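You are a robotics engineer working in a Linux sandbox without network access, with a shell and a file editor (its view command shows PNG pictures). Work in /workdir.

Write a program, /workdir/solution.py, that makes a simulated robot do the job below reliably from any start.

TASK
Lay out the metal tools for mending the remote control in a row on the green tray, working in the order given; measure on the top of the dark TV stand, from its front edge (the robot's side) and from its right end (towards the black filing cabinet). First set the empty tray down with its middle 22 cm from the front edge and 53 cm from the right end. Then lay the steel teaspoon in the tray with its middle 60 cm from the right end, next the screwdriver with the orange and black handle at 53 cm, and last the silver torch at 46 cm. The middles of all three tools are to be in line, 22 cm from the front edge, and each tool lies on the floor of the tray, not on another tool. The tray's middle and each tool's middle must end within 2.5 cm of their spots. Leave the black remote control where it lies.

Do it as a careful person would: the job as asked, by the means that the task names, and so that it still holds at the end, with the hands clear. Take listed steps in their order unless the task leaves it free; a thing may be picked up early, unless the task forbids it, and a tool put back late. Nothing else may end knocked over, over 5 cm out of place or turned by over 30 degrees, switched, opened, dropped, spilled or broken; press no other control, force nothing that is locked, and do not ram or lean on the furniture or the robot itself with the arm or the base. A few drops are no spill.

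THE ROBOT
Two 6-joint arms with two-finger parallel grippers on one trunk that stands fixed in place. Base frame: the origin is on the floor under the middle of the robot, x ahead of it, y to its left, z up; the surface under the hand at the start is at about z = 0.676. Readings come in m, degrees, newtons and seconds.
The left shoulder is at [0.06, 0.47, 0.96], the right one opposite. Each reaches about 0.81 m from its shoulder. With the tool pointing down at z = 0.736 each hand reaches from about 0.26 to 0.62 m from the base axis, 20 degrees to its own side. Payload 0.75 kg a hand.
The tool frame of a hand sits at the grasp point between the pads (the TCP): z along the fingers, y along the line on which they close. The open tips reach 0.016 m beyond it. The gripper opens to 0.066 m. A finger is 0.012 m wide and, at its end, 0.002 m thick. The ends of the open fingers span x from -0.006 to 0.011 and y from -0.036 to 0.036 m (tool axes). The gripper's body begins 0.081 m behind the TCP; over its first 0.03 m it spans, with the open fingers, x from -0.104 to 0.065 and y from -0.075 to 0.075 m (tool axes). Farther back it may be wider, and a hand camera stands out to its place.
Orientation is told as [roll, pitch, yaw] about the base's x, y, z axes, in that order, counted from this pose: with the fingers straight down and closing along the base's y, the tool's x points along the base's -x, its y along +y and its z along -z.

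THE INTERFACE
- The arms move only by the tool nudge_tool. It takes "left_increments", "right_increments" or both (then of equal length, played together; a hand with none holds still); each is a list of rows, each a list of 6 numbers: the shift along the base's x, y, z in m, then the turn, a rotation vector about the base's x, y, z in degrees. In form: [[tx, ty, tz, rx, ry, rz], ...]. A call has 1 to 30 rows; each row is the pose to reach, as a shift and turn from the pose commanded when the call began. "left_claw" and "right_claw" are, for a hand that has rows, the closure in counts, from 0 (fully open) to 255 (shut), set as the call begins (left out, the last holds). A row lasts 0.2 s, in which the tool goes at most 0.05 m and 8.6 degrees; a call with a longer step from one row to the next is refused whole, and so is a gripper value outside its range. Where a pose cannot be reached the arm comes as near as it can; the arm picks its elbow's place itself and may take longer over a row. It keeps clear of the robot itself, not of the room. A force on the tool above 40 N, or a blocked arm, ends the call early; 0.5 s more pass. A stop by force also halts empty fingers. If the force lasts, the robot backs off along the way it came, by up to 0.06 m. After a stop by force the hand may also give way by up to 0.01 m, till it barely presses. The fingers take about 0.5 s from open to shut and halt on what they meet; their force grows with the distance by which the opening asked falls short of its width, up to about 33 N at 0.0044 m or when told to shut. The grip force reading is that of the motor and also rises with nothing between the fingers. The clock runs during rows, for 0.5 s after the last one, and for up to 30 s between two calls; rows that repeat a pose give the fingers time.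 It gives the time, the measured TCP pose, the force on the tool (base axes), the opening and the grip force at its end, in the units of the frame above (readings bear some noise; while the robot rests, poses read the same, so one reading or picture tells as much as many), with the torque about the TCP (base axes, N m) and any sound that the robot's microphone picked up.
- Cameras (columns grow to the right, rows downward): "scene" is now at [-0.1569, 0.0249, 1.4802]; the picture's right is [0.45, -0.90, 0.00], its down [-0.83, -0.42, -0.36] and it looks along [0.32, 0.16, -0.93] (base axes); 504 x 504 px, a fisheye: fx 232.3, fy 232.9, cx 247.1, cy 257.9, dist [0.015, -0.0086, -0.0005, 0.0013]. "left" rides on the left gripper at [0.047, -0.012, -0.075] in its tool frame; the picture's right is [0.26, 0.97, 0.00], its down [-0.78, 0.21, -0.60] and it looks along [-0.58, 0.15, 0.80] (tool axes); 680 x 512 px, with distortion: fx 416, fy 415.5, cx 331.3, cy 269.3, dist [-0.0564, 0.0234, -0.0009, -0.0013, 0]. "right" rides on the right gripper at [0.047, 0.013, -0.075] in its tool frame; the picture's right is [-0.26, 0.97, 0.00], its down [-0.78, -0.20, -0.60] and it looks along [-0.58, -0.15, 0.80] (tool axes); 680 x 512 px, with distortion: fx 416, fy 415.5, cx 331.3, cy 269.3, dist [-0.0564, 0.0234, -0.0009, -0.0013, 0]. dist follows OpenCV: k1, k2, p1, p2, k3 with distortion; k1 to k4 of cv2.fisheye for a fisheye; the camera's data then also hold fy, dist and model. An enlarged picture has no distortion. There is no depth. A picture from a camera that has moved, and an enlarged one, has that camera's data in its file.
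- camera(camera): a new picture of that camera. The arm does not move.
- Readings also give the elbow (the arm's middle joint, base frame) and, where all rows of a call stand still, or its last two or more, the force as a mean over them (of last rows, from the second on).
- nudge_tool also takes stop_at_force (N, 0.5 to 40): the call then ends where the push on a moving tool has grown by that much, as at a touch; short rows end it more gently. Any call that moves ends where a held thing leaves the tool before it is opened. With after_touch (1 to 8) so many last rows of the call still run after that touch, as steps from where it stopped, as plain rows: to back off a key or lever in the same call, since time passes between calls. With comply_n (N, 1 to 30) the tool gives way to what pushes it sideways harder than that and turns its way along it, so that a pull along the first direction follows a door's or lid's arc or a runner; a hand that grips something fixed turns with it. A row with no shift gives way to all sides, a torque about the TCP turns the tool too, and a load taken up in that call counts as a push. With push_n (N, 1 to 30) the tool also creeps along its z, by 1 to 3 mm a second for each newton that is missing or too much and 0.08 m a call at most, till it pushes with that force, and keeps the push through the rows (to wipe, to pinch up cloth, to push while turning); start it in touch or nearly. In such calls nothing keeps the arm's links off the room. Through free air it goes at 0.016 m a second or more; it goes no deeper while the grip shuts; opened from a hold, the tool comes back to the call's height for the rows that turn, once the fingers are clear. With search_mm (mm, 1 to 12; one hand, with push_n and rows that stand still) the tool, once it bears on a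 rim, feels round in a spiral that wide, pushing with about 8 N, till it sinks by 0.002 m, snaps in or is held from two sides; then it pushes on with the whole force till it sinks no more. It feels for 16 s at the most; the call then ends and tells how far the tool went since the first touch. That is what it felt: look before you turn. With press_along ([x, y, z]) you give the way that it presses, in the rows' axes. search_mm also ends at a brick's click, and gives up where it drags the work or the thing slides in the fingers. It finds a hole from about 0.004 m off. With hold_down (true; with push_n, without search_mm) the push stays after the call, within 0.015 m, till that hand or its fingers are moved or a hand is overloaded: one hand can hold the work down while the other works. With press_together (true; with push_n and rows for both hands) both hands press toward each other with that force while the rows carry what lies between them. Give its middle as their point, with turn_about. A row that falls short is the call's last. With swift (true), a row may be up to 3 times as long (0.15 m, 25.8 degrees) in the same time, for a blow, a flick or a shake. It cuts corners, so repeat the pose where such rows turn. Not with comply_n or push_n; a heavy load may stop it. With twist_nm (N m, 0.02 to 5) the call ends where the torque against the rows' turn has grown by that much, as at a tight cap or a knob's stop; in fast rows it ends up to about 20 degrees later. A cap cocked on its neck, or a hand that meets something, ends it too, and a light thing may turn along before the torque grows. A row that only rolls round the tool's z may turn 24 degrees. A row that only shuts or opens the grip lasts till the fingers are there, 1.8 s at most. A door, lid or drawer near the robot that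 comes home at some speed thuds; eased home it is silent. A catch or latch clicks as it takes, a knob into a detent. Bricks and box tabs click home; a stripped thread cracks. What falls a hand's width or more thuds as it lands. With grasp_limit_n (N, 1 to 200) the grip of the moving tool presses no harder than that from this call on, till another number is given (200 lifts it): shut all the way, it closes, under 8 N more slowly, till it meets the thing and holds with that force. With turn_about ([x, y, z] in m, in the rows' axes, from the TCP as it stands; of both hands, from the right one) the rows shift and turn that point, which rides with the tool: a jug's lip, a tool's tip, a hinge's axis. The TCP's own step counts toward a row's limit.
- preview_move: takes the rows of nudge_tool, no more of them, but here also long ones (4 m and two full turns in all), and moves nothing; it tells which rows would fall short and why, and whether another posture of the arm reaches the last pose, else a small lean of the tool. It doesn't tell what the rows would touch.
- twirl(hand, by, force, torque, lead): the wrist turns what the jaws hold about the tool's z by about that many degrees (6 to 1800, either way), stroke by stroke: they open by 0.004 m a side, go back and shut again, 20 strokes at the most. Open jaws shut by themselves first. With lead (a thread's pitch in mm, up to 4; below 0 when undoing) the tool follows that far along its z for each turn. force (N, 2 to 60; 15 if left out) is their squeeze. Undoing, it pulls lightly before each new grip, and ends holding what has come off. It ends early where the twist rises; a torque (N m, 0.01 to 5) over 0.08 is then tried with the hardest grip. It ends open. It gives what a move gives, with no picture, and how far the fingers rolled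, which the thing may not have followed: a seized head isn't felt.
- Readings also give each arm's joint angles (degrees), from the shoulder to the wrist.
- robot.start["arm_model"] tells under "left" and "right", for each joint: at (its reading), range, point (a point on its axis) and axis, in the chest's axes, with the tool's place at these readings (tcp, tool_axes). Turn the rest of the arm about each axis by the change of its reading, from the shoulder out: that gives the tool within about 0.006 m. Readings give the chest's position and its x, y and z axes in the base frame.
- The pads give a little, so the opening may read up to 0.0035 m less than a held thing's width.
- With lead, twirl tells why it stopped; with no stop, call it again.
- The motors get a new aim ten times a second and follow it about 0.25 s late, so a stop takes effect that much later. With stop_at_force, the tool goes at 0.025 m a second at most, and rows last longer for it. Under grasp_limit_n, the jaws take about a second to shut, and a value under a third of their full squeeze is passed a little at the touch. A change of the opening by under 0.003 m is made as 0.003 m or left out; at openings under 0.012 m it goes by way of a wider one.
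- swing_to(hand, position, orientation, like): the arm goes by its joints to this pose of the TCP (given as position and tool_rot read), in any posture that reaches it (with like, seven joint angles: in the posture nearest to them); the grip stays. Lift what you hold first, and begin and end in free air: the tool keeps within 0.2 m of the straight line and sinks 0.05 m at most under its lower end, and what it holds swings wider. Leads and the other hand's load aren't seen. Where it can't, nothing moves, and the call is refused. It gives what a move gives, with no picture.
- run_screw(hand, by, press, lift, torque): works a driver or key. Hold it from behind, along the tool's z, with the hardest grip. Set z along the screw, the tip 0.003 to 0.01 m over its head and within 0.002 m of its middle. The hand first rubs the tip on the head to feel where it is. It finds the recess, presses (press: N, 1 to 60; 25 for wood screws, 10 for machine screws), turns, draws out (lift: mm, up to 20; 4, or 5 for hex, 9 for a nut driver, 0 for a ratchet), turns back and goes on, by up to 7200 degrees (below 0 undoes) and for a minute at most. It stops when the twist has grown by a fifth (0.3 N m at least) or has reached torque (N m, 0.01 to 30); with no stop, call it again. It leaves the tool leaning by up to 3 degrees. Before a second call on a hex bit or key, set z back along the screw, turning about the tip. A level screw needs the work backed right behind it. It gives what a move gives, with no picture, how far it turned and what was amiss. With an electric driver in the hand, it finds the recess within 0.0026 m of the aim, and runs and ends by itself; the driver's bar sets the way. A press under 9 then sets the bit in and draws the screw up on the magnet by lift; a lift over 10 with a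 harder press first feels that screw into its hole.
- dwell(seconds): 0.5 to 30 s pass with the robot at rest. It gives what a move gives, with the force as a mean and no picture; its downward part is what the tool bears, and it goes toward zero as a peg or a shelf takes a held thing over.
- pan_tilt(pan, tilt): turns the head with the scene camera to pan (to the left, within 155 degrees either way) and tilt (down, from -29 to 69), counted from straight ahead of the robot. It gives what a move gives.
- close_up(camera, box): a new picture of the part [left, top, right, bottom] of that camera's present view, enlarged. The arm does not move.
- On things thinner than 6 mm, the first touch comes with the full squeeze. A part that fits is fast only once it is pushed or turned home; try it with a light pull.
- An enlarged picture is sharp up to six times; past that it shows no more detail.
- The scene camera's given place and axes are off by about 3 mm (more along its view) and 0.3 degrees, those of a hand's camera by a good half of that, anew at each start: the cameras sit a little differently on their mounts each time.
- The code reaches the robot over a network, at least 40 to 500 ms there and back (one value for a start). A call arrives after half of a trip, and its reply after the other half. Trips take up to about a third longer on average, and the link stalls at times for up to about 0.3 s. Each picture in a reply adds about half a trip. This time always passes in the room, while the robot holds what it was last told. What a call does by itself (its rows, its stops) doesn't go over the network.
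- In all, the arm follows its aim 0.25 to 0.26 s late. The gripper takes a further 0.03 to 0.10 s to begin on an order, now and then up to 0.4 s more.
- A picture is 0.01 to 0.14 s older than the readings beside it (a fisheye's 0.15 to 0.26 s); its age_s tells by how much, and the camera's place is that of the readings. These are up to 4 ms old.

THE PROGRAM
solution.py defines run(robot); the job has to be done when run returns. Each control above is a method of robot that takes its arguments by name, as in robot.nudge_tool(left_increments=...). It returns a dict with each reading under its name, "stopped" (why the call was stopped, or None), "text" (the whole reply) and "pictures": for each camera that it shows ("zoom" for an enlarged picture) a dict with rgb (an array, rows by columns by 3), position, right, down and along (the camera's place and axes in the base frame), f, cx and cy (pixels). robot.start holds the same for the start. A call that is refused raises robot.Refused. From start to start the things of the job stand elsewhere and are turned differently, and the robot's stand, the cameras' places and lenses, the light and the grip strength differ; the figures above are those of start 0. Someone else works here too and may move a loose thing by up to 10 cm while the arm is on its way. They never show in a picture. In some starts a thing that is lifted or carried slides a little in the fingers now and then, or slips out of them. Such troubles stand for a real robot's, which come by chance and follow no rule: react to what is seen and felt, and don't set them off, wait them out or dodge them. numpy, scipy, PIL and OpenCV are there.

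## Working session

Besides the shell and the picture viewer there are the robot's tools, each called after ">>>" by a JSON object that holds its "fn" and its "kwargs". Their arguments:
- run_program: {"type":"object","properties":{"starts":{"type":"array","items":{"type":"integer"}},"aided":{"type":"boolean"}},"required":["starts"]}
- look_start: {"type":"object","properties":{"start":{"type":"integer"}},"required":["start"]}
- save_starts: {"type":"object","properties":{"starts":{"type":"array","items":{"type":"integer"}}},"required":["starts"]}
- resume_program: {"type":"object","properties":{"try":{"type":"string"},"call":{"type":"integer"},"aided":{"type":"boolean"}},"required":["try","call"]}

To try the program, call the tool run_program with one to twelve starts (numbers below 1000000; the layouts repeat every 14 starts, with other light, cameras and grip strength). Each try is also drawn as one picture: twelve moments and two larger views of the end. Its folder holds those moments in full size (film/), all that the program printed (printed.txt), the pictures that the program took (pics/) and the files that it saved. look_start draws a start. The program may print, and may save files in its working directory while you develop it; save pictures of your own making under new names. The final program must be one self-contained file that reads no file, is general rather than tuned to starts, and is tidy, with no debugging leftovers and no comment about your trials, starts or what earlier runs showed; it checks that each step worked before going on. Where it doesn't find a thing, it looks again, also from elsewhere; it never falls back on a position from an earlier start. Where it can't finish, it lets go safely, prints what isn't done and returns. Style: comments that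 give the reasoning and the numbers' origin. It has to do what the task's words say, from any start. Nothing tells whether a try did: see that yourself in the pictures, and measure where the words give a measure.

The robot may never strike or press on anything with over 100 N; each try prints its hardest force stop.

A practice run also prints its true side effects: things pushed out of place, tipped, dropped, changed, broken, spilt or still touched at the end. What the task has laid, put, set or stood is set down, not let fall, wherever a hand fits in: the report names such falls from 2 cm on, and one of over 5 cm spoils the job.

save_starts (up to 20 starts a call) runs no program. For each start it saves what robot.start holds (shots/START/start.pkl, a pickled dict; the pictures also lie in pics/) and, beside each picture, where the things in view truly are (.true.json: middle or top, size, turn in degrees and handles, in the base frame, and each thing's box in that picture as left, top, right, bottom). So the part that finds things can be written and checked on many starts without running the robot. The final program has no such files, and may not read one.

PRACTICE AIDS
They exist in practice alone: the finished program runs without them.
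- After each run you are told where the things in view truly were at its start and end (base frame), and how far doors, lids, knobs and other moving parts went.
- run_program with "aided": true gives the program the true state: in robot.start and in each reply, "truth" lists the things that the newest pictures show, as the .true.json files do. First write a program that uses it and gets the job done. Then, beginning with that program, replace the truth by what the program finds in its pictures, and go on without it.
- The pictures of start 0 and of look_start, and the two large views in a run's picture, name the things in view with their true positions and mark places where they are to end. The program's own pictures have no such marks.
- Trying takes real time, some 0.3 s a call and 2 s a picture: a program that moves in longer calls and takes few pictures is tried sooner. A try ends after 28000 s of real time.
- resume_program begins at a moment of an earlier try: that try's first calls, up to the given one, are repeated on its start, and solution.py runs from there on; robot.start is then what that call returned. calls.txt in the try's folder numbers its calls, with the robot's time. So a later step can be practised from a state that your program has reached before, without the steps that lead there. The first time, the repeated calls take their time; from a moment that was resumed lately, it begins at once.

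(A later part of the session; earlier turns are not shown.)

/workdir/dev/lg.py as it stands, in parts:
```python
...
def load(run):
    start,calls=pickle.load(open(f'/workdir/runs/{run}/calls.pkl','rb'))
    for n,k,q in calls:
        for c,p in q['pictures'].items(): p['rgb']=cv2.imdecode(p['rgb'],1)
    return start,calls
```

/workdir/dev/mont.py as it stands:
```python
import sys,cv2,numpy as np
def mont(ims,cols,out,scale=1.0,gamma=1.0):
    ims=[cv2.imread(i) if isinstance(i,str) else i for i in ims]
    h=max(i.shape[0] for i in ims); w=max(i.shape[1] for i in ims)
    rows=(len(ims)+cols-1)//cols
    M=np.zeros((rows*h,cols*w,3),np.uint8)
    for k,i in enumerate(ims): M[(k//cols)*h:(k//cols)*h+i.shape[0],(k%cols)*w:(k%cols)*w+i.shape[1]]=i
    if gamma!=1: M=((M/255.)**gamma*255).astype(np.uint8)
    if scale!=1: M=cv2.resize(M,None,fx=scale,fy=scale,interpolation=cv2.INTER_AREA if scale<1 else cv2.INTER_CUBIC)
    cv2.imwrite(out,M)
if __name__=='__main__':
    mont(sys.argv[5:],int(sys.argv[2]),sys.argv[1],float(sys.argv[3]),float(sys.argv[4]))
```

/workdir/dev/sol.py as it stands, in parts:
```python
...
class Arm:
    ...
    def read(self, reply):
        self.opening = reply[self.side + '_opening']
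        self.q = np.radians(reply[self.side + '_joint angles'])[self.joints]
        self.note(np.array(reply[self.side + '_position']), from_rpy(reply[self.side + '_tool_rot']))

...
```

```bash
cd /workdir; grep -v "  cal" runs/017_start25/dev.txt | cut -c1-210 | awk '/SABOTAGE/{f=1} f' | sed -n 1,110p
```

```text
[ 66   110] SABOTAGE teaspoon 43 55 5
[ 67   111]   grip 16.8 -> 17.0 0.0
[ 68   113]   move l [498 251 155] miss [-0.4  2.3 -1.1] F [-1.7, 2.9, -9.7] op 17.0
[ 69   116]   move l [240 380 374] miss [-0.1 -0.2  0.8] F [0.6, -2.4, -9.4] op 17.0
[ 70   117] >> SABOTAGE
[ 73   117] SURVEY 18 7.0s goal [410  10] tray [386 265] 180 e[-6  1] | scre [ 506 -238] 0 e[-10   4] | torc [ 433 -318] 0 e[-10   5] | teas [518 201] 58 e[-38  -2] TILT176 z0.684 | remo [ 408 -380] 0 e[-12   8
[ 73   117] PLAN l:teas c23 g2+p0 r0,0 ->0.570,0.330,-90 1.5s unsettled ['teas']
[ 73   117] >> left hand: teaspoon to x 0.570, y 0.330
[ 74   129]   grip 66.0 -> 65.9 0.0
[ 75   133]   move l [570 284 169] miss [ 2.1 -0.2  3.4] F [-29.3, 3.4, 0.6] op 65.9
[ 76   133]   sight [550.4 209.1] 65.3 pitch 30 was [518.5 200.5] truth [556. 203. 684.] 63.0 176
[ 77   138]   move l [240 380 374] miss [ 2.4 -0.8 -3.6] F [10.7, -4.3, 4.9] op 65.9
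[ 78   139] >> the teaspoon lies otherwise than it seemed
[ 78   139] PLAN l:teas c11 g0+p-10 r0,0 ->0.570,0.300,-90 1.6s unsettled ['teas']
[ 78   139] >> left hand: teaspoon to x 0.570, y 0.300
[ 79   142]   grip 66.0 -> 65.9 0.0
[ 80   146]   move l [575 263 176] miss [ 0.6 -0.8 -0.8] F [-28.5, 5.9, -0.4] op 65.9
[ 81   146]   sight [550.9 207.6] 65.4 pitch 30 was [550.4 209.1] truth [556. 203. 684.] 63.0 176
[ 82   148]   move l [566 242 116] miss [ 0.7 -0.3 -3.9] F [5.6, -1.5, 5.5] op 65.9
[ 83   148]   sight [550.9 206.3] 65.2 pitch 30 was [550.9 207.6] truth [556. 203. 684.] 63.0 176
[ 84   151]   grip 32.8 -> 32.6 0.0
[ 85   152]   move l [561 229  84] miss [ 2.1 -1.4  5.4] F [-5.8, 2.6, 5.7] op 32.6
[ 86   154]   move l [561 229  84] miss [-5.5  2.1 -2.3] F [-3.7, 2.4, -8.0] op 32.6
[ 87   155]   move l [561 229  84] miss [-1.3  1.3 -3.5] F [24.7, -7.8, -7.8] op 32.6
[ 88   156]   move l [561 229  84] miss [1.4 0.2 0.3] F [27.4, -9.0, -6.6] op 32.6
[ 89   156]   sight [551. 205.] 65.1 pitch 30 was [550.9 206.3] truth [556. 203. 684.] 63.0 176
[ 90   158]   move l [558 221  62] miss [-1.  -0.7  1.3] F [-22.8, 9.9, 5.6] op 32.6
[ 91   158]   sight [550.9 203.3] 65.3 pitch 30 was [551. 205.] truth [556. 203. 684.] 63.0 176
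[ 92   160]   move l [555 213  44] miss [-4.1  1.1 -5.3] F [7.8, -2.0, 3.4] op 32.6
[ 93   162]   grip 0.0 -> 0.0 23.9
[ 94   163]   move l [559 212  48] miss [-0.9  0.2 -0.2] F [-21.5, 8.3, 5.0] op 0.0
[ 95   165]   grip 14.8 -> 15.0 0.1
[ 96   166]   move l [563 219  75] miss [ 0.8  0.4 -0.6] F [23.4, -9.6, -9.1] op 15.0
[ 97   168]   move l [573 247 155] miss [ 0.9 -0.5  1.8] F [-5.5, 1.0, -8.2] op 15.0
[ 98   172]   move l [240 380 374] miss [-0.2  1.  -2.3] F [10.5, -4.0, 5.5] op 15.0
[ 99   173] >> the fingers did not get the teaspoon
[102   173] SURVEY 24 7.0s goal [410  10] tray [386 265] 180 e[-6  1] | scre [ 506 -238] 0 e[-10   4] | torc [ 433 -318] 0 e[-10   5] | teas [518 200] 58 e[-38  -3] TILT176 z0.684 | remo [ 408 -380] 0 e[-12   8
[102   173] PLAN l:teas c23 g2+p-10 r0,0 ->0.570,0.300,-90 1.4s unsettled ['teas']
[102   173] >> left hand: teaspoon to x 0.570, y 0.300
[103   185]   grip 66.0 -> 65.9 0.0
[104   188]   move l [555 260 171] miss [ 3.  -0.9 -0.8] F [-25.4, 6.4, -1.0] op 65.9
[105   188]   sight [547.1 210. ] 64.1 pitch 30 was [518.4 200.4] truth [556. 203. 684.] 63.0 176
[106   193]   move l [240 380 374] miss [ 0.1 -0.1 -6.3] F [10.3, -4.3, 6.1] op 65.9
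[107   194] >> the teaspoon lies otherwise than it seemed
[107   194] PLAN l:teas c11 g0-p10 r0,0 ->0.570,0.330,90 1.4s unsettled ['teas']
[107   194] >> left hand: teaspoon to x 0.570, y 0.330
[108   196]   grip 66.0 -> 65.9 0.1
[110   202]   move l [570 257 178] miss [-1.1 -0.7  1. ] F [-27.8, 7.3, -1.5] op 65.9
[111   202]   sight [549.  208.9] 64.7 pitch 6 was [547.1 210. ] truth [556. 203. 684.] 63.0 176
[113   210]   move l [240 380 374] miss [ 0.  -0.5 -6.4] F [9.4, -2.0, 2.3] op 65.9
[114   210] >> the teaspoon lies otherwise than it seemed
[114   210] PLAN l:teas c11 g0+p0 r0,0 ->0.570,0.330,-90 1.5s unsettled ['teas']
[114   210] >> left hand: teaspoon to x 0.570, y 0.330
[115   214]   grip 66.0 -> 65.9 0.1
[116   217]   move l [557 226 154] miss [ 1.  -0.9  0.2] F [-25.3, 11.1, -0.8] op 65.9
[117   217]   sight [546.8 202.9] 65.9 pitch 18 was [549.  208.9] truth [556. 203. 684.] 63.0 176
[118   219]   move l [556 229 155] miss [-0.2  0.9  0.7] F [-10.5, 4.1, 1.0] op 65.9
[119   222]   move l [240 380 374] miss [ 2.6  0.4 -8.4] F [10.7, -4.6, 6.0] op 65.9
[120   223] >> the teaspoon lies otherwise than it seemed
[120   223] PLAN l:teas c10 g0-p0 r0,0 ->0.570,0.330,90 1.4s unsettled ['teas']
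[120   223] >> left hand: teaspoon to x 0.570, y 0.330
[121   226]   grip 66.0 -> 65.9 0.1
[123   232]   move l [565 244 167] miss [-0.8  0.2 -0.7] F [-26.9, 8.4, 0.5] op 65.9
[124   232]   sight [548.7 206.8] 64.8 pitch 6 was [546.8 202.9] truth [556. 203. 684.] 63.0 176
[126   239]   move l [240 380 374] miss [-1.   1.4 -4.9] F [9.3, -7.0, 6.0] op 65.9
[127   240] >> the teaspoon lies otherwise than it seemed
[127   240] PLAN l:teas c11 g0-p-10 r0,0 ->0.570,0.300,90 1.5s unsettled ['teas']
[127   240] >> left hand: teaspoon to x 0.570, y 0.300
[128   243]   grip 66.0 -> 65.9 0.1
[130   249]   move l [565 241 156] miss [-0.7  0.1 -3. ] F [-26.4, 8.5, 0.1] op 65.9
[131   249]   sight [549.8 207.9] 64.7 pitch 6 was [548.7 206.8] truth [556. 203. 684.] 63.0 176
[132   251]   move l [558 226  96] miss [-4.2  1.3 -0.3] F [7.4, -1.7, 5.0] op 65.9
[133   251]   sight [550.6 208.7] 64.7 pitch 6 was [549.8 207.9] truth [556. 203. 684.] 63.0 176
[134   254]   grip 29.8 -> 29.8 0.0
[135   256]   move l [557 218  64] miss [ 0.8 -0.8  0. ] F [-0.3, 1.2, 5.2] op 29.8
[136   256]   sight [551. 209.] 65.1 pitch 6 was [550.6 208.7] truth [556. 203. 684.] 63.0 176
[137   258]   move l [555 213  42] miss [-2.5  1.1 -2.4] F [-21.4, 9.8, 7.0] op 29.8
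[138   258]   sight [551.4 208.7] 65.3 pitch 6 was [551. 209.] truth [556. 203. 684.] 63.0 176
[139   260]   move l [553 208  24] miss [-1.7  0.3 -1.9] F [-11.8, 5.8, 7.3] op 29.8
[140   262]   grip 0.0 -> 0.0 24.5
[141   263]   move l [555 207  26] miss [-0.6  2.4  0. ] F [-5.2, 2.5, 4.4] op 0.0
[142   265]   grip 14.8 -> 15.0 0.1
[143   267]   move l [560 218  75] miss [ 2.7 -0.2  2.7] F [24.7, -11.0, -10.0] op 15.0
[144   269]   move l [567 239 155] miss [3.3 0.2 0.8] F [-4.9, 0.9, -8.5] op 15.0
[146   275]   move l [240 380 374] miss [ 3.  -1.4 -0.1] F [9.8, -3.1, 1.6] op 15.0
[147   276] >> the fingers did not get the teaspoon
[150   276] SURVEY 33 7.5s goal [410  10] tray [386 265] 180 e[-6  1] | scre [ 506 -238] 0 e[-10   4] | torc [ 433 -318] 0 e[-10   5] | teas [518 200] 58 e[-38  -3] TILT176 z0.684 | remo [ 408 -380] 0 e[-12   8
[150   276] PLAN l:teas c24 g2-p0 r0,0 ->0.570,0.330,-90 1.8s unsettled ['teas']
[150   276] >> left hand: teaspoon to x 0.570, y 0.330
[151   288]   grip 66.0 -> 65.9 0.0
[153   295]   move l [567 278 172] miss [-2.8 -0.1 -1.4] F [-31.1, 4.8, 0.3] op 65.9
[154   295]   sight [551.5 213.9] 62.3 pitch 30 was [518.4 200.2] truth [556. 203. 684.] 63.0 176
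[156   302]   move l [240 380 374] miss [ 2.3 -1.9 -0.4] F [2.5, 0.1, -9.0] op 65.9
[157   303] >> the teaspoon lies otherwise than it seemed
[157   303] PLAN l:teas c12 g0-p20 r0,0 ->0.571,0.360,90 1.6s unsettled ['teas']
[157   303] >> left hand: teaspoon to x 0.571, y 0.360
[158   306]   grip 66.0 -> 65.9 0.1
[160   312]   move l [564 238 179] miss [ 0.4  1.2 -2.4] F [-26.4, 9.6, -2.4] op 65.9
[161   312]   sight [551.9 208.8] 64.2 pitch 0 was [551.5 213.9] truth [556. 203. 684.] 63.0 176
[163   319]   move l [240 380 374] miss [ 1.5 -2.6  3. ] F [8.8, -6.4, 5.0] op 65.9
[164   320] >> the teaspoon lies otherwise than it seemed
[164   320] PLAN l:teas c13 g0+p10 r0,0 ->0.570,0.330,-90 1.5s unsettled ['teas']
[164   320] >> left hand: teaspoon to x 0.570, y 0.330
[165   323]   grip 66.0 -> 65.9 0.2
[166   326]   move l [564 234 149] miss [2.1 0.6 1.7] F [-26.5, 10.2, 0.5] op 65.9
[167   326]   sight [550.  208.2] 63.7 pitch 0 was [551.9 208.8] truth [556. 203. 684.] 63.0 176
[168   329]   move l [558 224  89] miss [ 2.2 -2.7  4.4] F [3.6, -0.8, 4.1] op 65.9
[169   329]   sight [546.9 200.3] 66.4 pitch 18 was [550.  208.2] truth [556. 203. 684.] 63.0 176
[170   331]   move l [561 239 155] miss [-1.2  0.4 -0.8] F [-4.4, 0.4, -7.5] op 65.9
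[171   335]   move l [240 380 374] miss [ 0.1 -3.3 -4.2] F [11.4, -3.0, 5.8] op 65.9
```

```bash
cd /workdir && grep -v "  cal" runs/017_start10/dev.txt | cut -c1-210 | tail -62; wc -l tmp/mc2.txt; grep False tmp/mc2.txt | cut -c1-900
```

```text
[296   506]   move l [533  28  29] miss [-2.9  2.3 -4. ] F [-16.0, 20.3, 9.3] op 29.2
[297   507]   move l [536  26  33] miss [-0.8  0.5 -0.3] F [-11.4, 13.0, 6.2] op 29.2
[298   508]   grip 45.2 -> 45.1 0.1
[299   511]   move l [512  32  75] miss [-2.6  1.4 -5.3] F [17.6, -19.4, -9.4] op 45.1
[300   512]   move l [468  45 155] miss [-0.3  2.4 -1.3] F [12.7, -15.2, -7.5] op 45.1
[301   516]   move l [240 380 374] miss [ 2.8 -0.   0.3] F [1.6, -1.2, -9.8] op 45.1
[305   517] SURVEY 68 5.1s goal [526  96] tray [536  91] -180 e[ 5 -4] | scre [533  93] -0 e[ 5 -3] TILT22 z0.695 | torc [539  20] -0 e[ 7 -2] TILT36 z0.702 | teas [531 165] -180 e[ 3 -3] TILT18 z0.687 | remo [
[305   517] PLAN l:torc c18 g1+p-30 r-20,-10 ->0.531,0.026,0 4.1s unsettled []
[305   517] >> left hand: torch to x 0.531, y 0.026
[306   529]   grip 66.0 -> 65.9 0.0
[307   532]   move l [455  72 166] miss [ 0.1 -0.1 -0.6] F [-8.9, 10.8, 4.3] op 65.9
[308   532]   sight [538.5  19.7] -0.3 pitch 0 was [538.7  19.7] truth [532.  22. 702.] 2.0 36
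[309   534]   move l [492  50 106] miss [1.1 0.7 1.3] F [-10.5, 11.4, 5.6] op 65.9
[310   534]   sight [540.1  19.1] -0.5 pitch 0 was [538.5  19.7] truth [532.  22. 702.] 2.0 36
[311   536]   grip 53.9 -> 54.0 0.1
[312   538]   move l [512  37  77] miss [-0.6  0.1 -2.1] F [-13.6, 14.2, 5.8] op 54.0
[313   539]   move l [512  37  77] miss [ 0.1  0.1 -0.5] F [-11.8, 14.0, 5.3] op 54.0
[314   539]   sight [541.6  19.2] -0.5 pitch 0 was [540.1  19.1] truth [532.  22. 702.] 2.0 36
[315   541]   move l [527  29  55] miss [-0.2  0.4 -0.2] F [-14.9, 15.9, 8.4] op 54.0
[316   541]   sight [542.1  19.5] -0.5 pitch 0 was [541.6  19.2] truth [532.  22. 702.] 2.0 36
[317   543]   move l [538  23  37] miss [-0.4 -0.5 -0.6] F [-15.0, 16.5, 7.9] op 54.0
[318   545]   grip 0.0 -> 28.1 33.5
[319   547]   move l [540  24 102] miss [ 2.9 -2.2  7.7] F [15.8, -18.4, -14.0] op 28.1
[320   547]   held 73 agree 0.6 slide [-4.8 -0.5 -0.7] [-0.3  3.1  0. ] seen [536.  22. 737.] -0.1 truth [530.  24. 760.] 2.0 36
[321   548]   move l [532  27  98] miss [ 1.4 -0.4  2.9] F [-15.8, 18.5, 3.7] op 28.1
[321   548] SABOTAGE torch 0 2 1
[322   550]   grip 41.2 -> 41.1 0.2
[323   552]   move l [496  43 155] miss [-0.8 -1.2 -4.7] F [13.1, -16.4, -7.5] op 41.1
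[324   556]   move l [240 380 374] miss [ 0.5  0.9 -0.9] F [3.0, -2.3, -6.4] op 41.1
[325   556] >> SABOTAGE
[328   556] SURVEY 74 6.0s goal [526  96] tray [536  91] -180 e[ 5 -4] | scre [534  93] -0 e[ 6 -3] TILT22 z0.695 | torc [525  42] 2 e[ 6 -4] | teas [531 165] -180 e[ 3 -3] TILT18 z0.687 | remo [ 555 -340] -5 e
[328   556] PLAN l:torc c16 g0+p-30 r-10,-10 ->0.531,0.026,0 3.6s unsettled ['torc']
[328   556] >> left hand: torch to x 0.531, y 0.026
[329   569]   grip 66.0 -> 65.9 0.1
[330   572]   move l [447  64 161] miss [-1.5  4.  -1.1] F [-5.2, 8.1, 3.8] op 65.9
[331   572]   sight [526.   42.1] 1.9 pitch 0 was [524.8  42.4] truth [519.  46. 702.] 2.0 0
[332   574]   move l [484  54 101] miss [ 0.6 -1.1 -0.7] F [-11.0, 12.3, 6.0] op 65.9
[333   574]   sight [526.6  42.1] 1.7 pitch 0 was [526.   42.1] truth [519.  46. 702.] 2.0 0
[334   577]   grip 47.7 -> 48.1 0.0
[335   578]   move l [503  45  72] miss [ 0.6 -0.4 -0.4] F [-12.7, 15.6, 6.4] op 48.1
[336   578]   sight [527.5  42.2] 1.8 pitch 0 was [526.6  42.1] truth [519.  46. 702.] 2.0 0
[337   581]   move l [516  42  50] miss [-0.4 -0.5 -1.2] F [-10.9, 12.5, 6.1] op 48.1
[338   581]   sight [527.5  42.2] 1.9 pitch 0 was [527.5  42.2] truth [519.  46. 702.] 2.0 0
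[339   583]   move l [527  39  32] miss [0.6 0.3 0.4] F [-14.1, 17.1, 7.7] op 48.1
[340   585]   grip 0.0 -> 28.5 32.9
[341   587]   move l [528  39  96] miss [ 2.  -2.5  8.4] F [15.8, -19.0, -13.2] op 28.5
[342   587]   held 79 agree 0.54 slide [-2.   0.1 -0.3] [-0.1  1.9  0.2] seen [524.  41. 736.] 2.6 truth [518.  44. 759.] 2.0 3
[343   588]   move l [531  27  96] miss [ 0.3 -1.2  2.2] F [-15.5, 19.3, 2.3] op 28.5
[345   588]   held 80 agree 0.53 slide [-1.1  0.1 -0.2] [-0.2  2.2  0.3] seen [530.  27. 742.] 0.7 truth [523.  31. 765.] 0.0 2
[346   590]   move l [532  27  96] miss [-0.6  0.1  0.7] F [-2.2, 2.2, -10.6] op 28.5
[347   591]   move l [532  27  57] miss [ 1.  -1.5  1.4] F [-15.3, 16.5, 7.0] op 28.5
[348   593]   move l [532  27  50] miss [ 0.  -0.9  0.9] F [-13.3, 16.4, 7.4] op 28.5
[349   594]   move l [532  27  43] miss [ 0.5 -0.4  0.8] F [-15.3, 16.5, 7.2] op 28.5
[350   595]   move l [532  27  36] miss [ 0.2  1.  -0. ] F [-14.1, 17.3, 5.7] op 28.5
[351   596]   move l [532  27  29] miss [-1.1  2.2 -2.4] F [-15.6, 18.0, 8.8] op 28.5
[352   598]   move l [533  25  31] miss [-1.1  2.1 -0.4] F [-5.1, 5.6, 5.6] op 28.5
[353   599]   grip 45.2 -> 45.5 0.1
[354   601]   move l [508  31  75] miss [-0.7  2.4 -4.1] F [15.8, -18.2, -9.8] op 45.5
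[355   603]   move l [461  45 155] miss [-0.6 -0.2 -2.9] F [11.7, -15.2, -8.2] op 45.5
[356   606]   move l [240 380 374] miss [ 1.1  0.9 -0.9] F [2.0, -2.4, -8.5] op 45.5
[360   607] SURVEY 81 4.5s goal [526  96] tray [536  91] -180 e[ 5 -4] | scre [533  93] -0 e[ 5 -3] TILT22 z0.695 | torc [533  23] -1 e[ 7 -4] | teas [531 165] -180 e[ 3 -3] TILT18 z0.687 | remo [ 555 -340] -5 
[360   607] >> Done: tray 11 mm off, teaspoon 4 mm off, screwdriver 8 mm off, torch 8 mm off.
200 tmp/mc2.txt
90 6 False 25 r:scre c29 g0+p-30 r10,0 ->0.37,-0.35,90 | l:tray c2 g0-p-10 r0,0 ->0.53,0.05,0 | r:teas c7 g0-p-10 r0,0 ->0.35,-0.02,-90 | PUSH teas 0.366,-0.114,-87 | r:teas c7 g0-p-10 r0,0 ->0.35,-0.02,-90 | l:teas c3 g0+p-20 r0,0 ->0.53,0.12,0 | SLIP scre 0.423,-0.230,38 | r:scre c21 g0+p0 r0,0 ->0.51,-0.29,0 | r:scre c21 g0+p0 r0,0 ->0.49,-0.29,0 | r:scre c21 g0+p0 r0,0 ->0.51,-0.29,0 | r:scre c21 g0+p0 r0,0 ->0.49,-0.29,0 | SLIP scre 0.500,-0.300,-6 | r:scre c21 g0+p0 r0,0 ->0.47,-0.29,0 | SLIP scre 0.490,-0.295,-4 | r:scre c21 g0+p0 r0,0 ->0.47,-0.29,0 | r:scre c21 g0+p0 r0,0 ->0.51,-0.29,0 | r:scre c21 g0+p0 r0,0 ->0.49,-0.29,0 | r:scre c21 g0+p0 r0,0 ->0.51,-0.29,0 | r:scre c21 g0+p0 r0,0 ->0.49,-0.29,0 | r:scre c21 g0+p0 r0,0 ->0.51,-0.29,0 | r:scre c21 g0+p0 r0,0 ->0.49,-0.29,0 | r:scre c21 g0+p0 r0,0 ->0.51,-0.29,0 | r:scre c21 g0+p0 r0,0 ->0.49,-0.29,0 | r:scre c21 g0+p0 r0,0 
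```

```bash
cd /workdir && ls runs/017_start25/v0[12]*.jpg | tr '\n' ' '; python3 dev/mont.py tmp/m.png 3 0.85 1 runs/017_start25/v019_left.jpg runs/017_start25/v021_left.jpg runs/017_start25/v023_left.jpg runs/017_start25/v030_left.jpg runs/017_start25/v031_left.jpg runs/017_start25/v032_left.jpg
```

```text
runs/017_start25/v010_survey.jpg runs/017_start25/v011_left.jpg runs/017_start25/v012_left.jpg runs/017_start25/v013_left.jpg runs/017_start25/v014_left.jpg runs/017_start25/v015_left.jpg runs/017_start25/v016_left.jpg runs/017_start25/v017_held.jpg runs/017_start25/v018_survey.jpg runs/017_start25/v019_left.jpg runs/017_start25/v020_left.jpg runs/017_start25/v021_left.jpg runs/017_start25/v022_left.jpg runs/017_start25/v023_left.jpg runs/017_start25/v024_survey.jpg runs/017_start25/v025_left.jpg runs/017_start25/v026_left.jpg runs/017_start25/v027_left.jpg runs/017_start25/v028_left.jpg runs/017_start25/v029_left.jpg 
```

View /workdir/tmp/m.png

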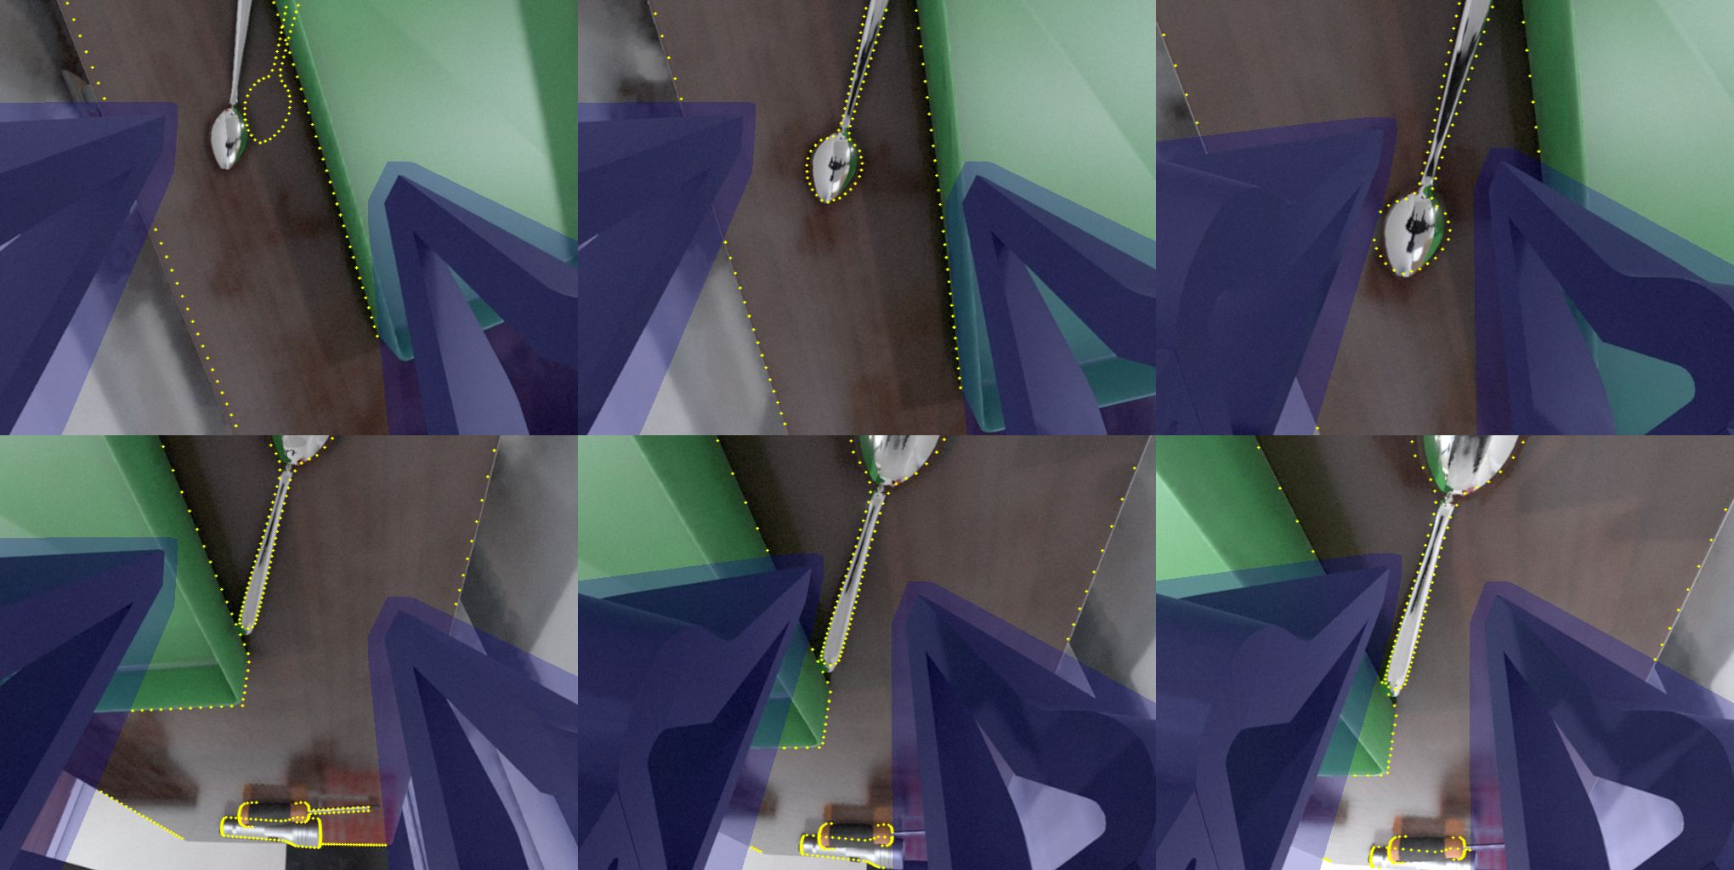

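```bash
cd /workdir && cat > dev/st2.py <<'E'
import sys,glob,pickle,re,numpy as np
np.set_printoptions(linewidth=200,suppress=True,precision=0)
N={'tray':'tent peg tray','teas':'teaspoon','scre':'cross screwdriver','torc':'torch'}
for d in sorted(sum((glob.glob(f'/workdir/runs/{p}_*') for p in sys.argv[1:]),[])):
    L=open(d+'/dev.txt').read().splitlines()
    st,c=pickle.load(open(d+'/calls.pkl','rb'))
    def truth(k,i0,i1):
        for n,kw,q in (c[i0:i1] if i1>i0 else c[i0:i1 if i1>0 else None:-1]):
            for t in q.get('truth',[]):
                if t['name']==N[k]: return t
    cur=None;last=0
    for l in L:
        if not l.startswith('['): continue
        i=int(l[1:l.index(']')].split()[0])
        if 'PLAN' in l and 'None' not in l: cur=l.split()[l.split().index('PLAN')+1][2:]; last=i
        if ('STOP' in l and 'held thing' in l) or ('SABOTAGE' in l and '>>' not in l):
            nxt=[int(m[1:m.index(']')].split()[0]) for m in L if 'SURVEY' in m and int(m[1:m.index(']')].split()[0])>i]
            if not nxt: continue
            a=truth(cur,last-1,0); b=truth(cur,nxt[0]-1,i); f=truth(cur,len(c)-1,0)
            if not b: print(d.split('/')[-1],cur,'unseen'); continue
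            P=lambda t: np.array(t['centre'])*1000
            print(d.split('/')[-1],cur,'SLIP' if 'STOP' in l else 'sab ',P(b),'yaw',b['yaw'],'tilt',b.get('tilt'),'from pick %.0f'%np.linalg.norm((P(b)-P(a))[:2]),'from final %.0f'%np.linalg.norm((P(b)-P(f))[:2]))
E
python3 dev/st2.py 014 015 017
```

```text
014_start11 tray SLIP [398. 299. 696.] yaw 1.0 tilt 0 from pick 38 from final 303
014_start2 scre SLIP [ 516. -265.  700.] yaw 74.0 tilt 7 from pick 90 from final 331
014_start7 tray SLIP [398. 113. 696.] yaw -1.0 tilt 0 from pick 38 from final 80
014_start9 tray SLIP [489. 214. 696.] yaw 0.0 tilt 0 from pick 4 from final 162
015_start16 scre SLIP [ 543. -176.  691.] yaw 0.0 tilt 65 from pick 21 from final 251
015_start21 teas SLIP [356.  76. 687.] yaw -125.0 tilt 13 from pick 222 from final 84
015_start21 torc SLIP [ 463. -258.  698.] yaw -3.0 tilt 0 from pick 8 from final 248
015_start4 tray SLIP [468. 168. 696.] yaw 2.0 tilt 0 from pick 104 from final 167
017_start0 scre sab  [507.  81. 688.] yaw 38.0 tilt 173 from pick 144 from final 27
017_start0 torc sab  [ 462. -189.  698.] yaw -9.0 tilt 0 from pick 21 from final 225
017_start0 torc sab  [463.   0. 719.] yaw -34.0 tilt 39 from pick 133 from final 64
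017_start1 teas sab  [ 296. -154.  683.] yaw -90.0 tilt 13 from pick 12 from final 166
017_start1 teas sab  [ 273. -132.  684.] yaw -10.0 tilt 176 from pick 32 from final 135
017_start1 teas sab  [206. -15.  53.] yaw -74.0 tilt 18 from pick 135 from final 0
017_start10 teas sab  [330.   3. 683.] yaw 95.0 tilt 18 from pick 293 from final 258
017_start10 torc sab  [340.  -6. 698.] yaw -88.0 tilt 36 from pick 316 from final 189
017_start10 torc sab  [519.  46. 702.] yaw 2.0 tilt 0 from pick 27 from final 20
017_start25 teas sab  [556. 203. 684.] yaw 63.0 tilt 176 from pick 403 from final 0
017_start3 teas sab  [ 334. -211.  683.] yaw -89.0 tilt 5 from pick 59 from final 338
017_start3 teas SLIP [343.  -7. 683.] yaw -92.0 tilt 13 from pick 27 from final 195
017_start3 scre sab  [ 528. -221.  684.] yaw 3.0 tilt 173 from pick 89 from final 226
017_start3 scre SLIP [ 523. -219.  684.] yaw 4.0 tilt 173 from pick 5 from final 224
017_start3 scre sab  [ 479. -288.  688.] yaw -44.0 tilt 101 from pick 82 from final 296
017_start4 scre sab  [ 511. -221.  692.] yaw -44.0 tilt 43 from pick 149 from final 230
017_start4 scre sab  [ 520. -245.  691.] yaw -30.0 tilt 22 from pick 26 from final 255
017_start4 teas sab  [ 337. -134.  683.] yaw -89.0 tilt 0 from pick 22 from final 246
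017_start5 teas sab  [ 312. -127.  709.] yaw 30.0 tilt 27 from pick 99 from final 230
017_start5 teas sab  [ 319. -109.  700.] yaw 85.0 tilt 167 from pick 19 from final 211
017_start5 teas sab  [332. -81. 688.] yaw 107.0 tilt 176 from pick 31 from final 180
017_start7 scre sab  [ 519. -176.  691.] yaw 1.0 tilt 22 from pick 33 from final 246
017_start7 teas sab  [542. 271. 683.] yaw 86.0 tilt 13 from pick 477 from final 199
017_start7 teas sab  [549. 293. 683.] yaw 105.0 tilt 18 from pick 23 from final 221
017_start7 torc SLIP [ 461. -226.  695.] yaw 4.0 tilt 72 from pick 28 from final 219
017_start7 torc SLIP [ 443. -230.  695.] yaw 3.0 tilt 72 from pick 18 from final 220
017_start9 teas SLIP [ 362. -268.  683.] yaw -90.0 tilt 18 from pick 13 from final 403
017_start9 teas SLIP [ 366. -257.  683.] yaw -91.0 tilt 18 from pick 12 from final 391
017_start9 teas sab  [ 384. -188.  683.] yaw -57.0 tilt 18 from pick 71 from final 320
017_start9 teas sab  [ 356. -107.  713.] yaw 43.0 tilt 28 from pick 86 from final 254
017_start9 teas sab  [373. -83. 708.] yaw 61.0 tilt 29 from pick 29 from final 225
017_start9 teas SLIP [292.  15. 683.] yaw 117.0 tilt 18 from pick 11 from final 207
017_start9 torc SLIP [ 550. -258.  698.] yaw -4.0 tilt 0 from pick 95 from final 261
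```

```bash
cd /workdir && grep "SURVEY\|PLAN\|held\|>>\|SABO\|sight" runs/017_start5/dev.txt | cut -c1-250 | awk '/SABOTAGE teas/{n++} n>=2' | sed -n 1,62p | sed 's/| scre.*| teas/| teas/; s/| remo.*//'; echo; grep "SURVEY\|PLAN\|held\|>>\|SABO" runs/017_start7/dev.txt | cut -c1-250 | tail -36 | head -20| sed 's/| remo.*//'
```

```text
[108   199] SABOTAGE teaspoon 3 13 5
[112   206] >> SABOTAGE
[115   206] SURVEY 27 7.3s goal [426  13] tray [424  10] -0 e[6 7] | teas [ 330 -105] 100 e[11  4] TILT167 z0.7 
[115   206] PLAN r:teas c9 g0-p10 r0,0 ->0.346,-0.028,90 6.3s unsettled ['teas']
[115   206] >> right hand: teaspoon to x 0.346, y -0.028
[118   227]   sight [325.6 -98.4] 82.2 pitch 0 was [ 329.6 -104.6] truth [ 319. -109.  700.] 85.0 167
[121   233] >> the teaspoon lies otherwise than it seemed
[121   233] PLAN l:teas c9 g0-p-30 r0,0 ->0.425,0.083,180 7.0s unsettled ['teas']
[121   233] >> left hand: teaspoon to x 0.425, y 0.083
[125   248]   sight [325.8 -97.2] 84.4 pitch 0 was [325.6 -98.4] truth [ 319. -109.  700.] 85.0 167
[127   250]   sight [326.2 -97.7] 86.4 pitch 0 was [325.8 -97.2] truth [ 319. -109.  700.] 85.0 167
[130   254]   sight [326.2 -96.9] 86.9 pitch 0 was [326.2 -97.7] truth [ 319. -109.  700.] 85.0 167
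[132   256]   sight [326.3 -96. ] 87.3 pitch 0 was [326.2 -96.9] truth [ 319. -109.  700.] 85.0 167
[136   262]   held 33 agree 0.93 slide [-9.1  0.6  2. ] [0.2 6.6 0.6] seen [ 328. -103.  745.] 88.4 truth [ 323. -107.  763.] 89.0 167
[137   264] SABOTAGE teaspoon 3 20 1
[141   272] >> SABOTAGE
[144   272] SURVEY 34 7.4s goal [426  13] tray [423   9] 180 e[7 7] | teas [334 -71] 116 e[ 2 10] TILT176 z0.688 
[144   272] PLAN r:teas c7 g0-p20 r0,0 ->0.346,0.002,90 7.9s unsettled ['teas']
[144   272] >> right hand: teaspoon to x 0.346, y 0.002
[147   293]   sight [338.2 -72.6] 106.1 pitch 0 was [334.4 -71.4] truth [332. -81. 688.] 107.0 176
[149   296]   sight [338. -72.] 105.6 pitch 0 was [338.2 -72.6] truth [332. -81. 688.] 107.0 176
[152   300]   sight [337.6 -71.3] 105.4 pitch 0 was [338. -72.] truth [332. -81. 688.] 107.0 176
[154   302]   sight [337.7 -71.3] 104.9 pitch 0 was [337.6 -71.3] truth [332. -81. 688.] 107.0 176
[158   308]   held 39 agree 0.71 slide [ 0.9 -0.2 -0.4] [-0.1  0.6  0.2] seen [341. -68. 744.] 105.4 truth [335. -77. 752.] 105.0 177
[163   312]   held 40 agree 0.7 slide [ 0.7 -0.3 -0.6] [-0.1  0.8  0.2] seen [338. -71. 745.] 104.8 truth [332. -79. 753.] 105.0 176
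[175   332] >> the tray is not where it was seen
[178   332] SURVEY 41 7.8s goal [425  13] tray [430  16] 180 e[6 7] | teas [335 -67] 113 e[3 8] TILT176 z0.688 
[178   332] PLAN r:teas c11 g0-p20 r0,0 ->0.366,0.002,90 8.3s unsettled ['teas']
[178   332] >> right hand: teaspoon to x 0.366, y 0.002
[181   354]   sight [337.9 -64.7] 101.8 pitch 0 was [335.  -66.7] truth [332. -75. 688.] 103.0 176
[183   356]   sight [337.9 -64.9] 101.7 pitch 0 was [337.9 -64.7] truth [332. -75. 688.] 103.0 176
[187   361]   sight [338.  -64.8] 101.3 pitch 0 was [337.9 -64.9] truth [332. -75. 688.] 103.0 176
[189   364]   sight [338.  -64.9] 101.0 pitch 0 was [338.  -64.8] truth [332. -75. 688.] 103.0 176
[193   369]   held 46 agree 0.67 slide [-1.3 -0.2 -1.1] [-0.1  1.   0.3] seen [341. -64. 747.] 100.8 truth [335. -72. 756.] 100.0 173
[198   374]   held 47 agree 0.66 slide [-1.3 -0.3 -1.1] [-0.1  0.9  0.3] seen [341. -68. 746.] 100.9 truth [334. -76. 755.] 100.0 173
[210   394] >> the tray is not where it was seen
[213   394] SURVEY 48 6.6s goal [426  13] tray [436  21] 180 e[7 7] | teas [331 -63] 106 e[3 7] TILT176 z0.688 
[213   394] PLAN r:teas c13 g0+p-30 r0,0 ->0.365,0.032,90 8.0s unsettled ['teas']
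[213   394] >> right hand: teaspoon to x 0.365, y 0.032
[217   417]   sight [334.7 -74.7] 99.0 pitch 0 was [330.9 -62.7] truth [328. -70. 688.] 97.0 176
[221   426] >> the teaspoon lies otherwise than it seemed
[221   426] PLAN r:teas c13 g0+p-10 r0,0 ->0.366,-0.028,90 7.5s unsettled ['teas']
[221   426] >> right hand: teaspoon to x 0.366, y -0.028
[225   440]   sight [335.4 -73.8] 99.0 pitch 0 was [334.7 -74.7] truth [328. -70. 688.] 97.0 176
[227   442]   sight [335.3 -73.6] 99.6 pitch 0 was [335.4 -73.8] truth [328. -70. 688.] 97.0 176
[230   447]   sight [334.9 -73. ] 100.3 pitch 0 was [335.3 -73.6] truth [328. -70. 688.] 97.0 176
[232   449]   sight [334.6 -73.3] 100.7 pitch 0 was [334.9 -73. ] truth [328. -70. 688.] 97.0 176
[236   454]   held 54 agree 0.85 slide [ 1.1 -1.1  2. ] [-0.2  3.4  0.5] seen [339. -70. 747.] 101.7 truth [331. -67. 753.] 100.0 174
[239   456]   held 55 agree 0.86 slide [ 0.9 -1.1  2.2] [-0.2  4.   0.6] seen [366. -30. 749.] 90.9 truth [360. -26. 754.] 89.0 173
[254   476] SURVEY 56 5.1s goal [426  13] tray [436  24] 180 e[6 7] | teas [360 -17] 98 e[4 7] TILT176 z0.688 
[254   476] PLAN l:teas c2 g0-p-20 r0,0 ->0.431,0.083,180 0.5s unsettled []
[254   476] >> left hand: teaspoon to x 0.431, y 0.083
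[257   488]   sight [361.4 -10.7] 91.7 pitch 0 was [359.8 -17.5] truth [356. -24. 688.] 88.0 176
[259   490]   sight [361.6  -9.8] 91.2 pitch 0 was [361.4 -10.7] truth [356. -24. 688.] 88.0 176
[265   496]   sight [361.5  -9.6] 91.3 pitch 0 was [361.6  -9.8] truth [356. -24. 688.] 88.0 176
[267   499]   sight [361.4 -10. ] 91.9 pitch 0 was [361.5  -9.6] truth [356. -24. 688.] 88.0 176
[271   504]   held 61 agree 0.84 slide [-1.1  1.  -1.9] [0.2 4.9 0.4] seen [359. -13. 742.] 92.7 truth [354. -26. 750.] 92.0 176
[274   508]   held 62 agree 0.66 slide [-0.6  0.9 -1.9] [0.1 4.6 0.3] seen [431.  80. 745.] 180.0 truth [430.  74. 753.] 180.0 176
[289   528] SURVEY 63 4.5s goal [426  13] tray [436  24] 180 e[6 7] | teas [431  81] -179 e[2 6] TILT176 z0.688 
[289   528] PLAN r:scre c4 g0+p-10 r0,10 ->0.431,0.013,-0 0.3s unsettled []
[289   528] >> right hand: screwdriver to x 0.431, y 0.013
[292   538]   sight [ 430.3 -222.5] 0.1 pitch 0 was [ 428.7 -220.9] truth [ 424. -229.  691.] 0.0 0

[180   284] SURVEY 42 5.9s goal [421  44] tray [423  42] 180 e[ 1 -5] | scre [421  47] -2 e[-1 -5] | torc [ 470 -260] 0 e[ 1 -7] | teas [418 110] -178 e[-2 -5] 
[180   284] PLAN r:torc c2 g0+p-10 r0,10 ->0.422,-0.026,-0 0.4s unsettled []
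[180   284] >> right hand: torch to x 0.422, y -0.026
[193   308] STOP stopped in row 7 (right hand): the held thing left the tool; the comma [[0.2391, 0.3803, 1.0475], [0.4776, -0.2528, 0.7628]]
[198   316] >> the right arm stopped: stopped in row 7 (right hand): the held thing left the tool; the commanded pose is now the measured one
[201   316] SURVEY 47 7.5s goal [421  44] tray [423  42] -0 e[ 1 -5] | scre [421  47] -2 e[-1 -5] | torc [ 461 -236] 7 e[  0 -10] TILT72 z0.695 | teas [418 110] -178 e[-2 -5] 
[201   316] PLAN r:torc c3 g0+p10 r0,-10 ->0.422,-0.026,180 0.4s unsettled ['torc']
[201   316] >> right hand: torch to x 0.422, y -0.026
[214   343] STOP stopped in row 7 (right hand): the held thing left the tool; the comma [[0.2392, 0.3803, 1.0473], [0.468, -0.2305, 0.7626]]
[219   351] >> the right arm stopped: stopped in row 7 (right hand): the held thing left the tool; the commanded pose is now the measured one
[222   351] SURVEY 52 8.1s goal [421  44] tray [423  42] 180 e[ 1 -5] | scre [421  47] -2 e[-1 -5] | torc [ 443 -239] 6 e[ 0 -9] TILT72 z0.695 | teas [418 110] -178 e[-2 -5] 
[222   351] PLAN r:torc c3 g0+p20 r0,-10 ->0.422,-0.026,180 0.5s unsettled ['torc']
[222   351] >> right hand: torch to x 0.422, y -0.026
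[237   380]   held 57 agree 0.35 slide [-2.6 -2.1  1.9] [0.1 3.  1.1] seen [ 436. -243.  742.] 7.4 truth [ 441. -231.  745.] 3.0 91
[245   398]   held 58 agree 0.36 slide [-2.6 -1.8  2. ] [0.1 3.  0.9] seen [ 440. -243.  764.] 7.6 truth [ 445. -232.  765.] 3.0 92
[258   419] >> the tray is not where it was seen
[261   419] SURVEY 59 7.5s goal [421  44] tray [389 157] 173 e[ 1 -5] | scre [388 161] -9 e[-1 -6] | torc [ 451 -233] 7 e[ 1 -9] TILT108 z0.693 | teas [391 224] 176 e[-2 -6] 
[261   419] PLAN r:tray c8 g7-p-20 r0,0 ->0.421,0.044,180 0.1s unsettled ['torc']
[261   419] >> right hand: tray to x 0.421, y 0.044
[287   460] SURVEY 64 9.0s goal [421  44] tray [423  47] -179 e[ 1 -5] | scre [421  51] -1 e[-1 -6] | torc [ 451 -233] 7 e[ 1 -9] TILT108 z0.693 | teas [417 116] -179 e[-1 -5] TILT18 z0.687 
```

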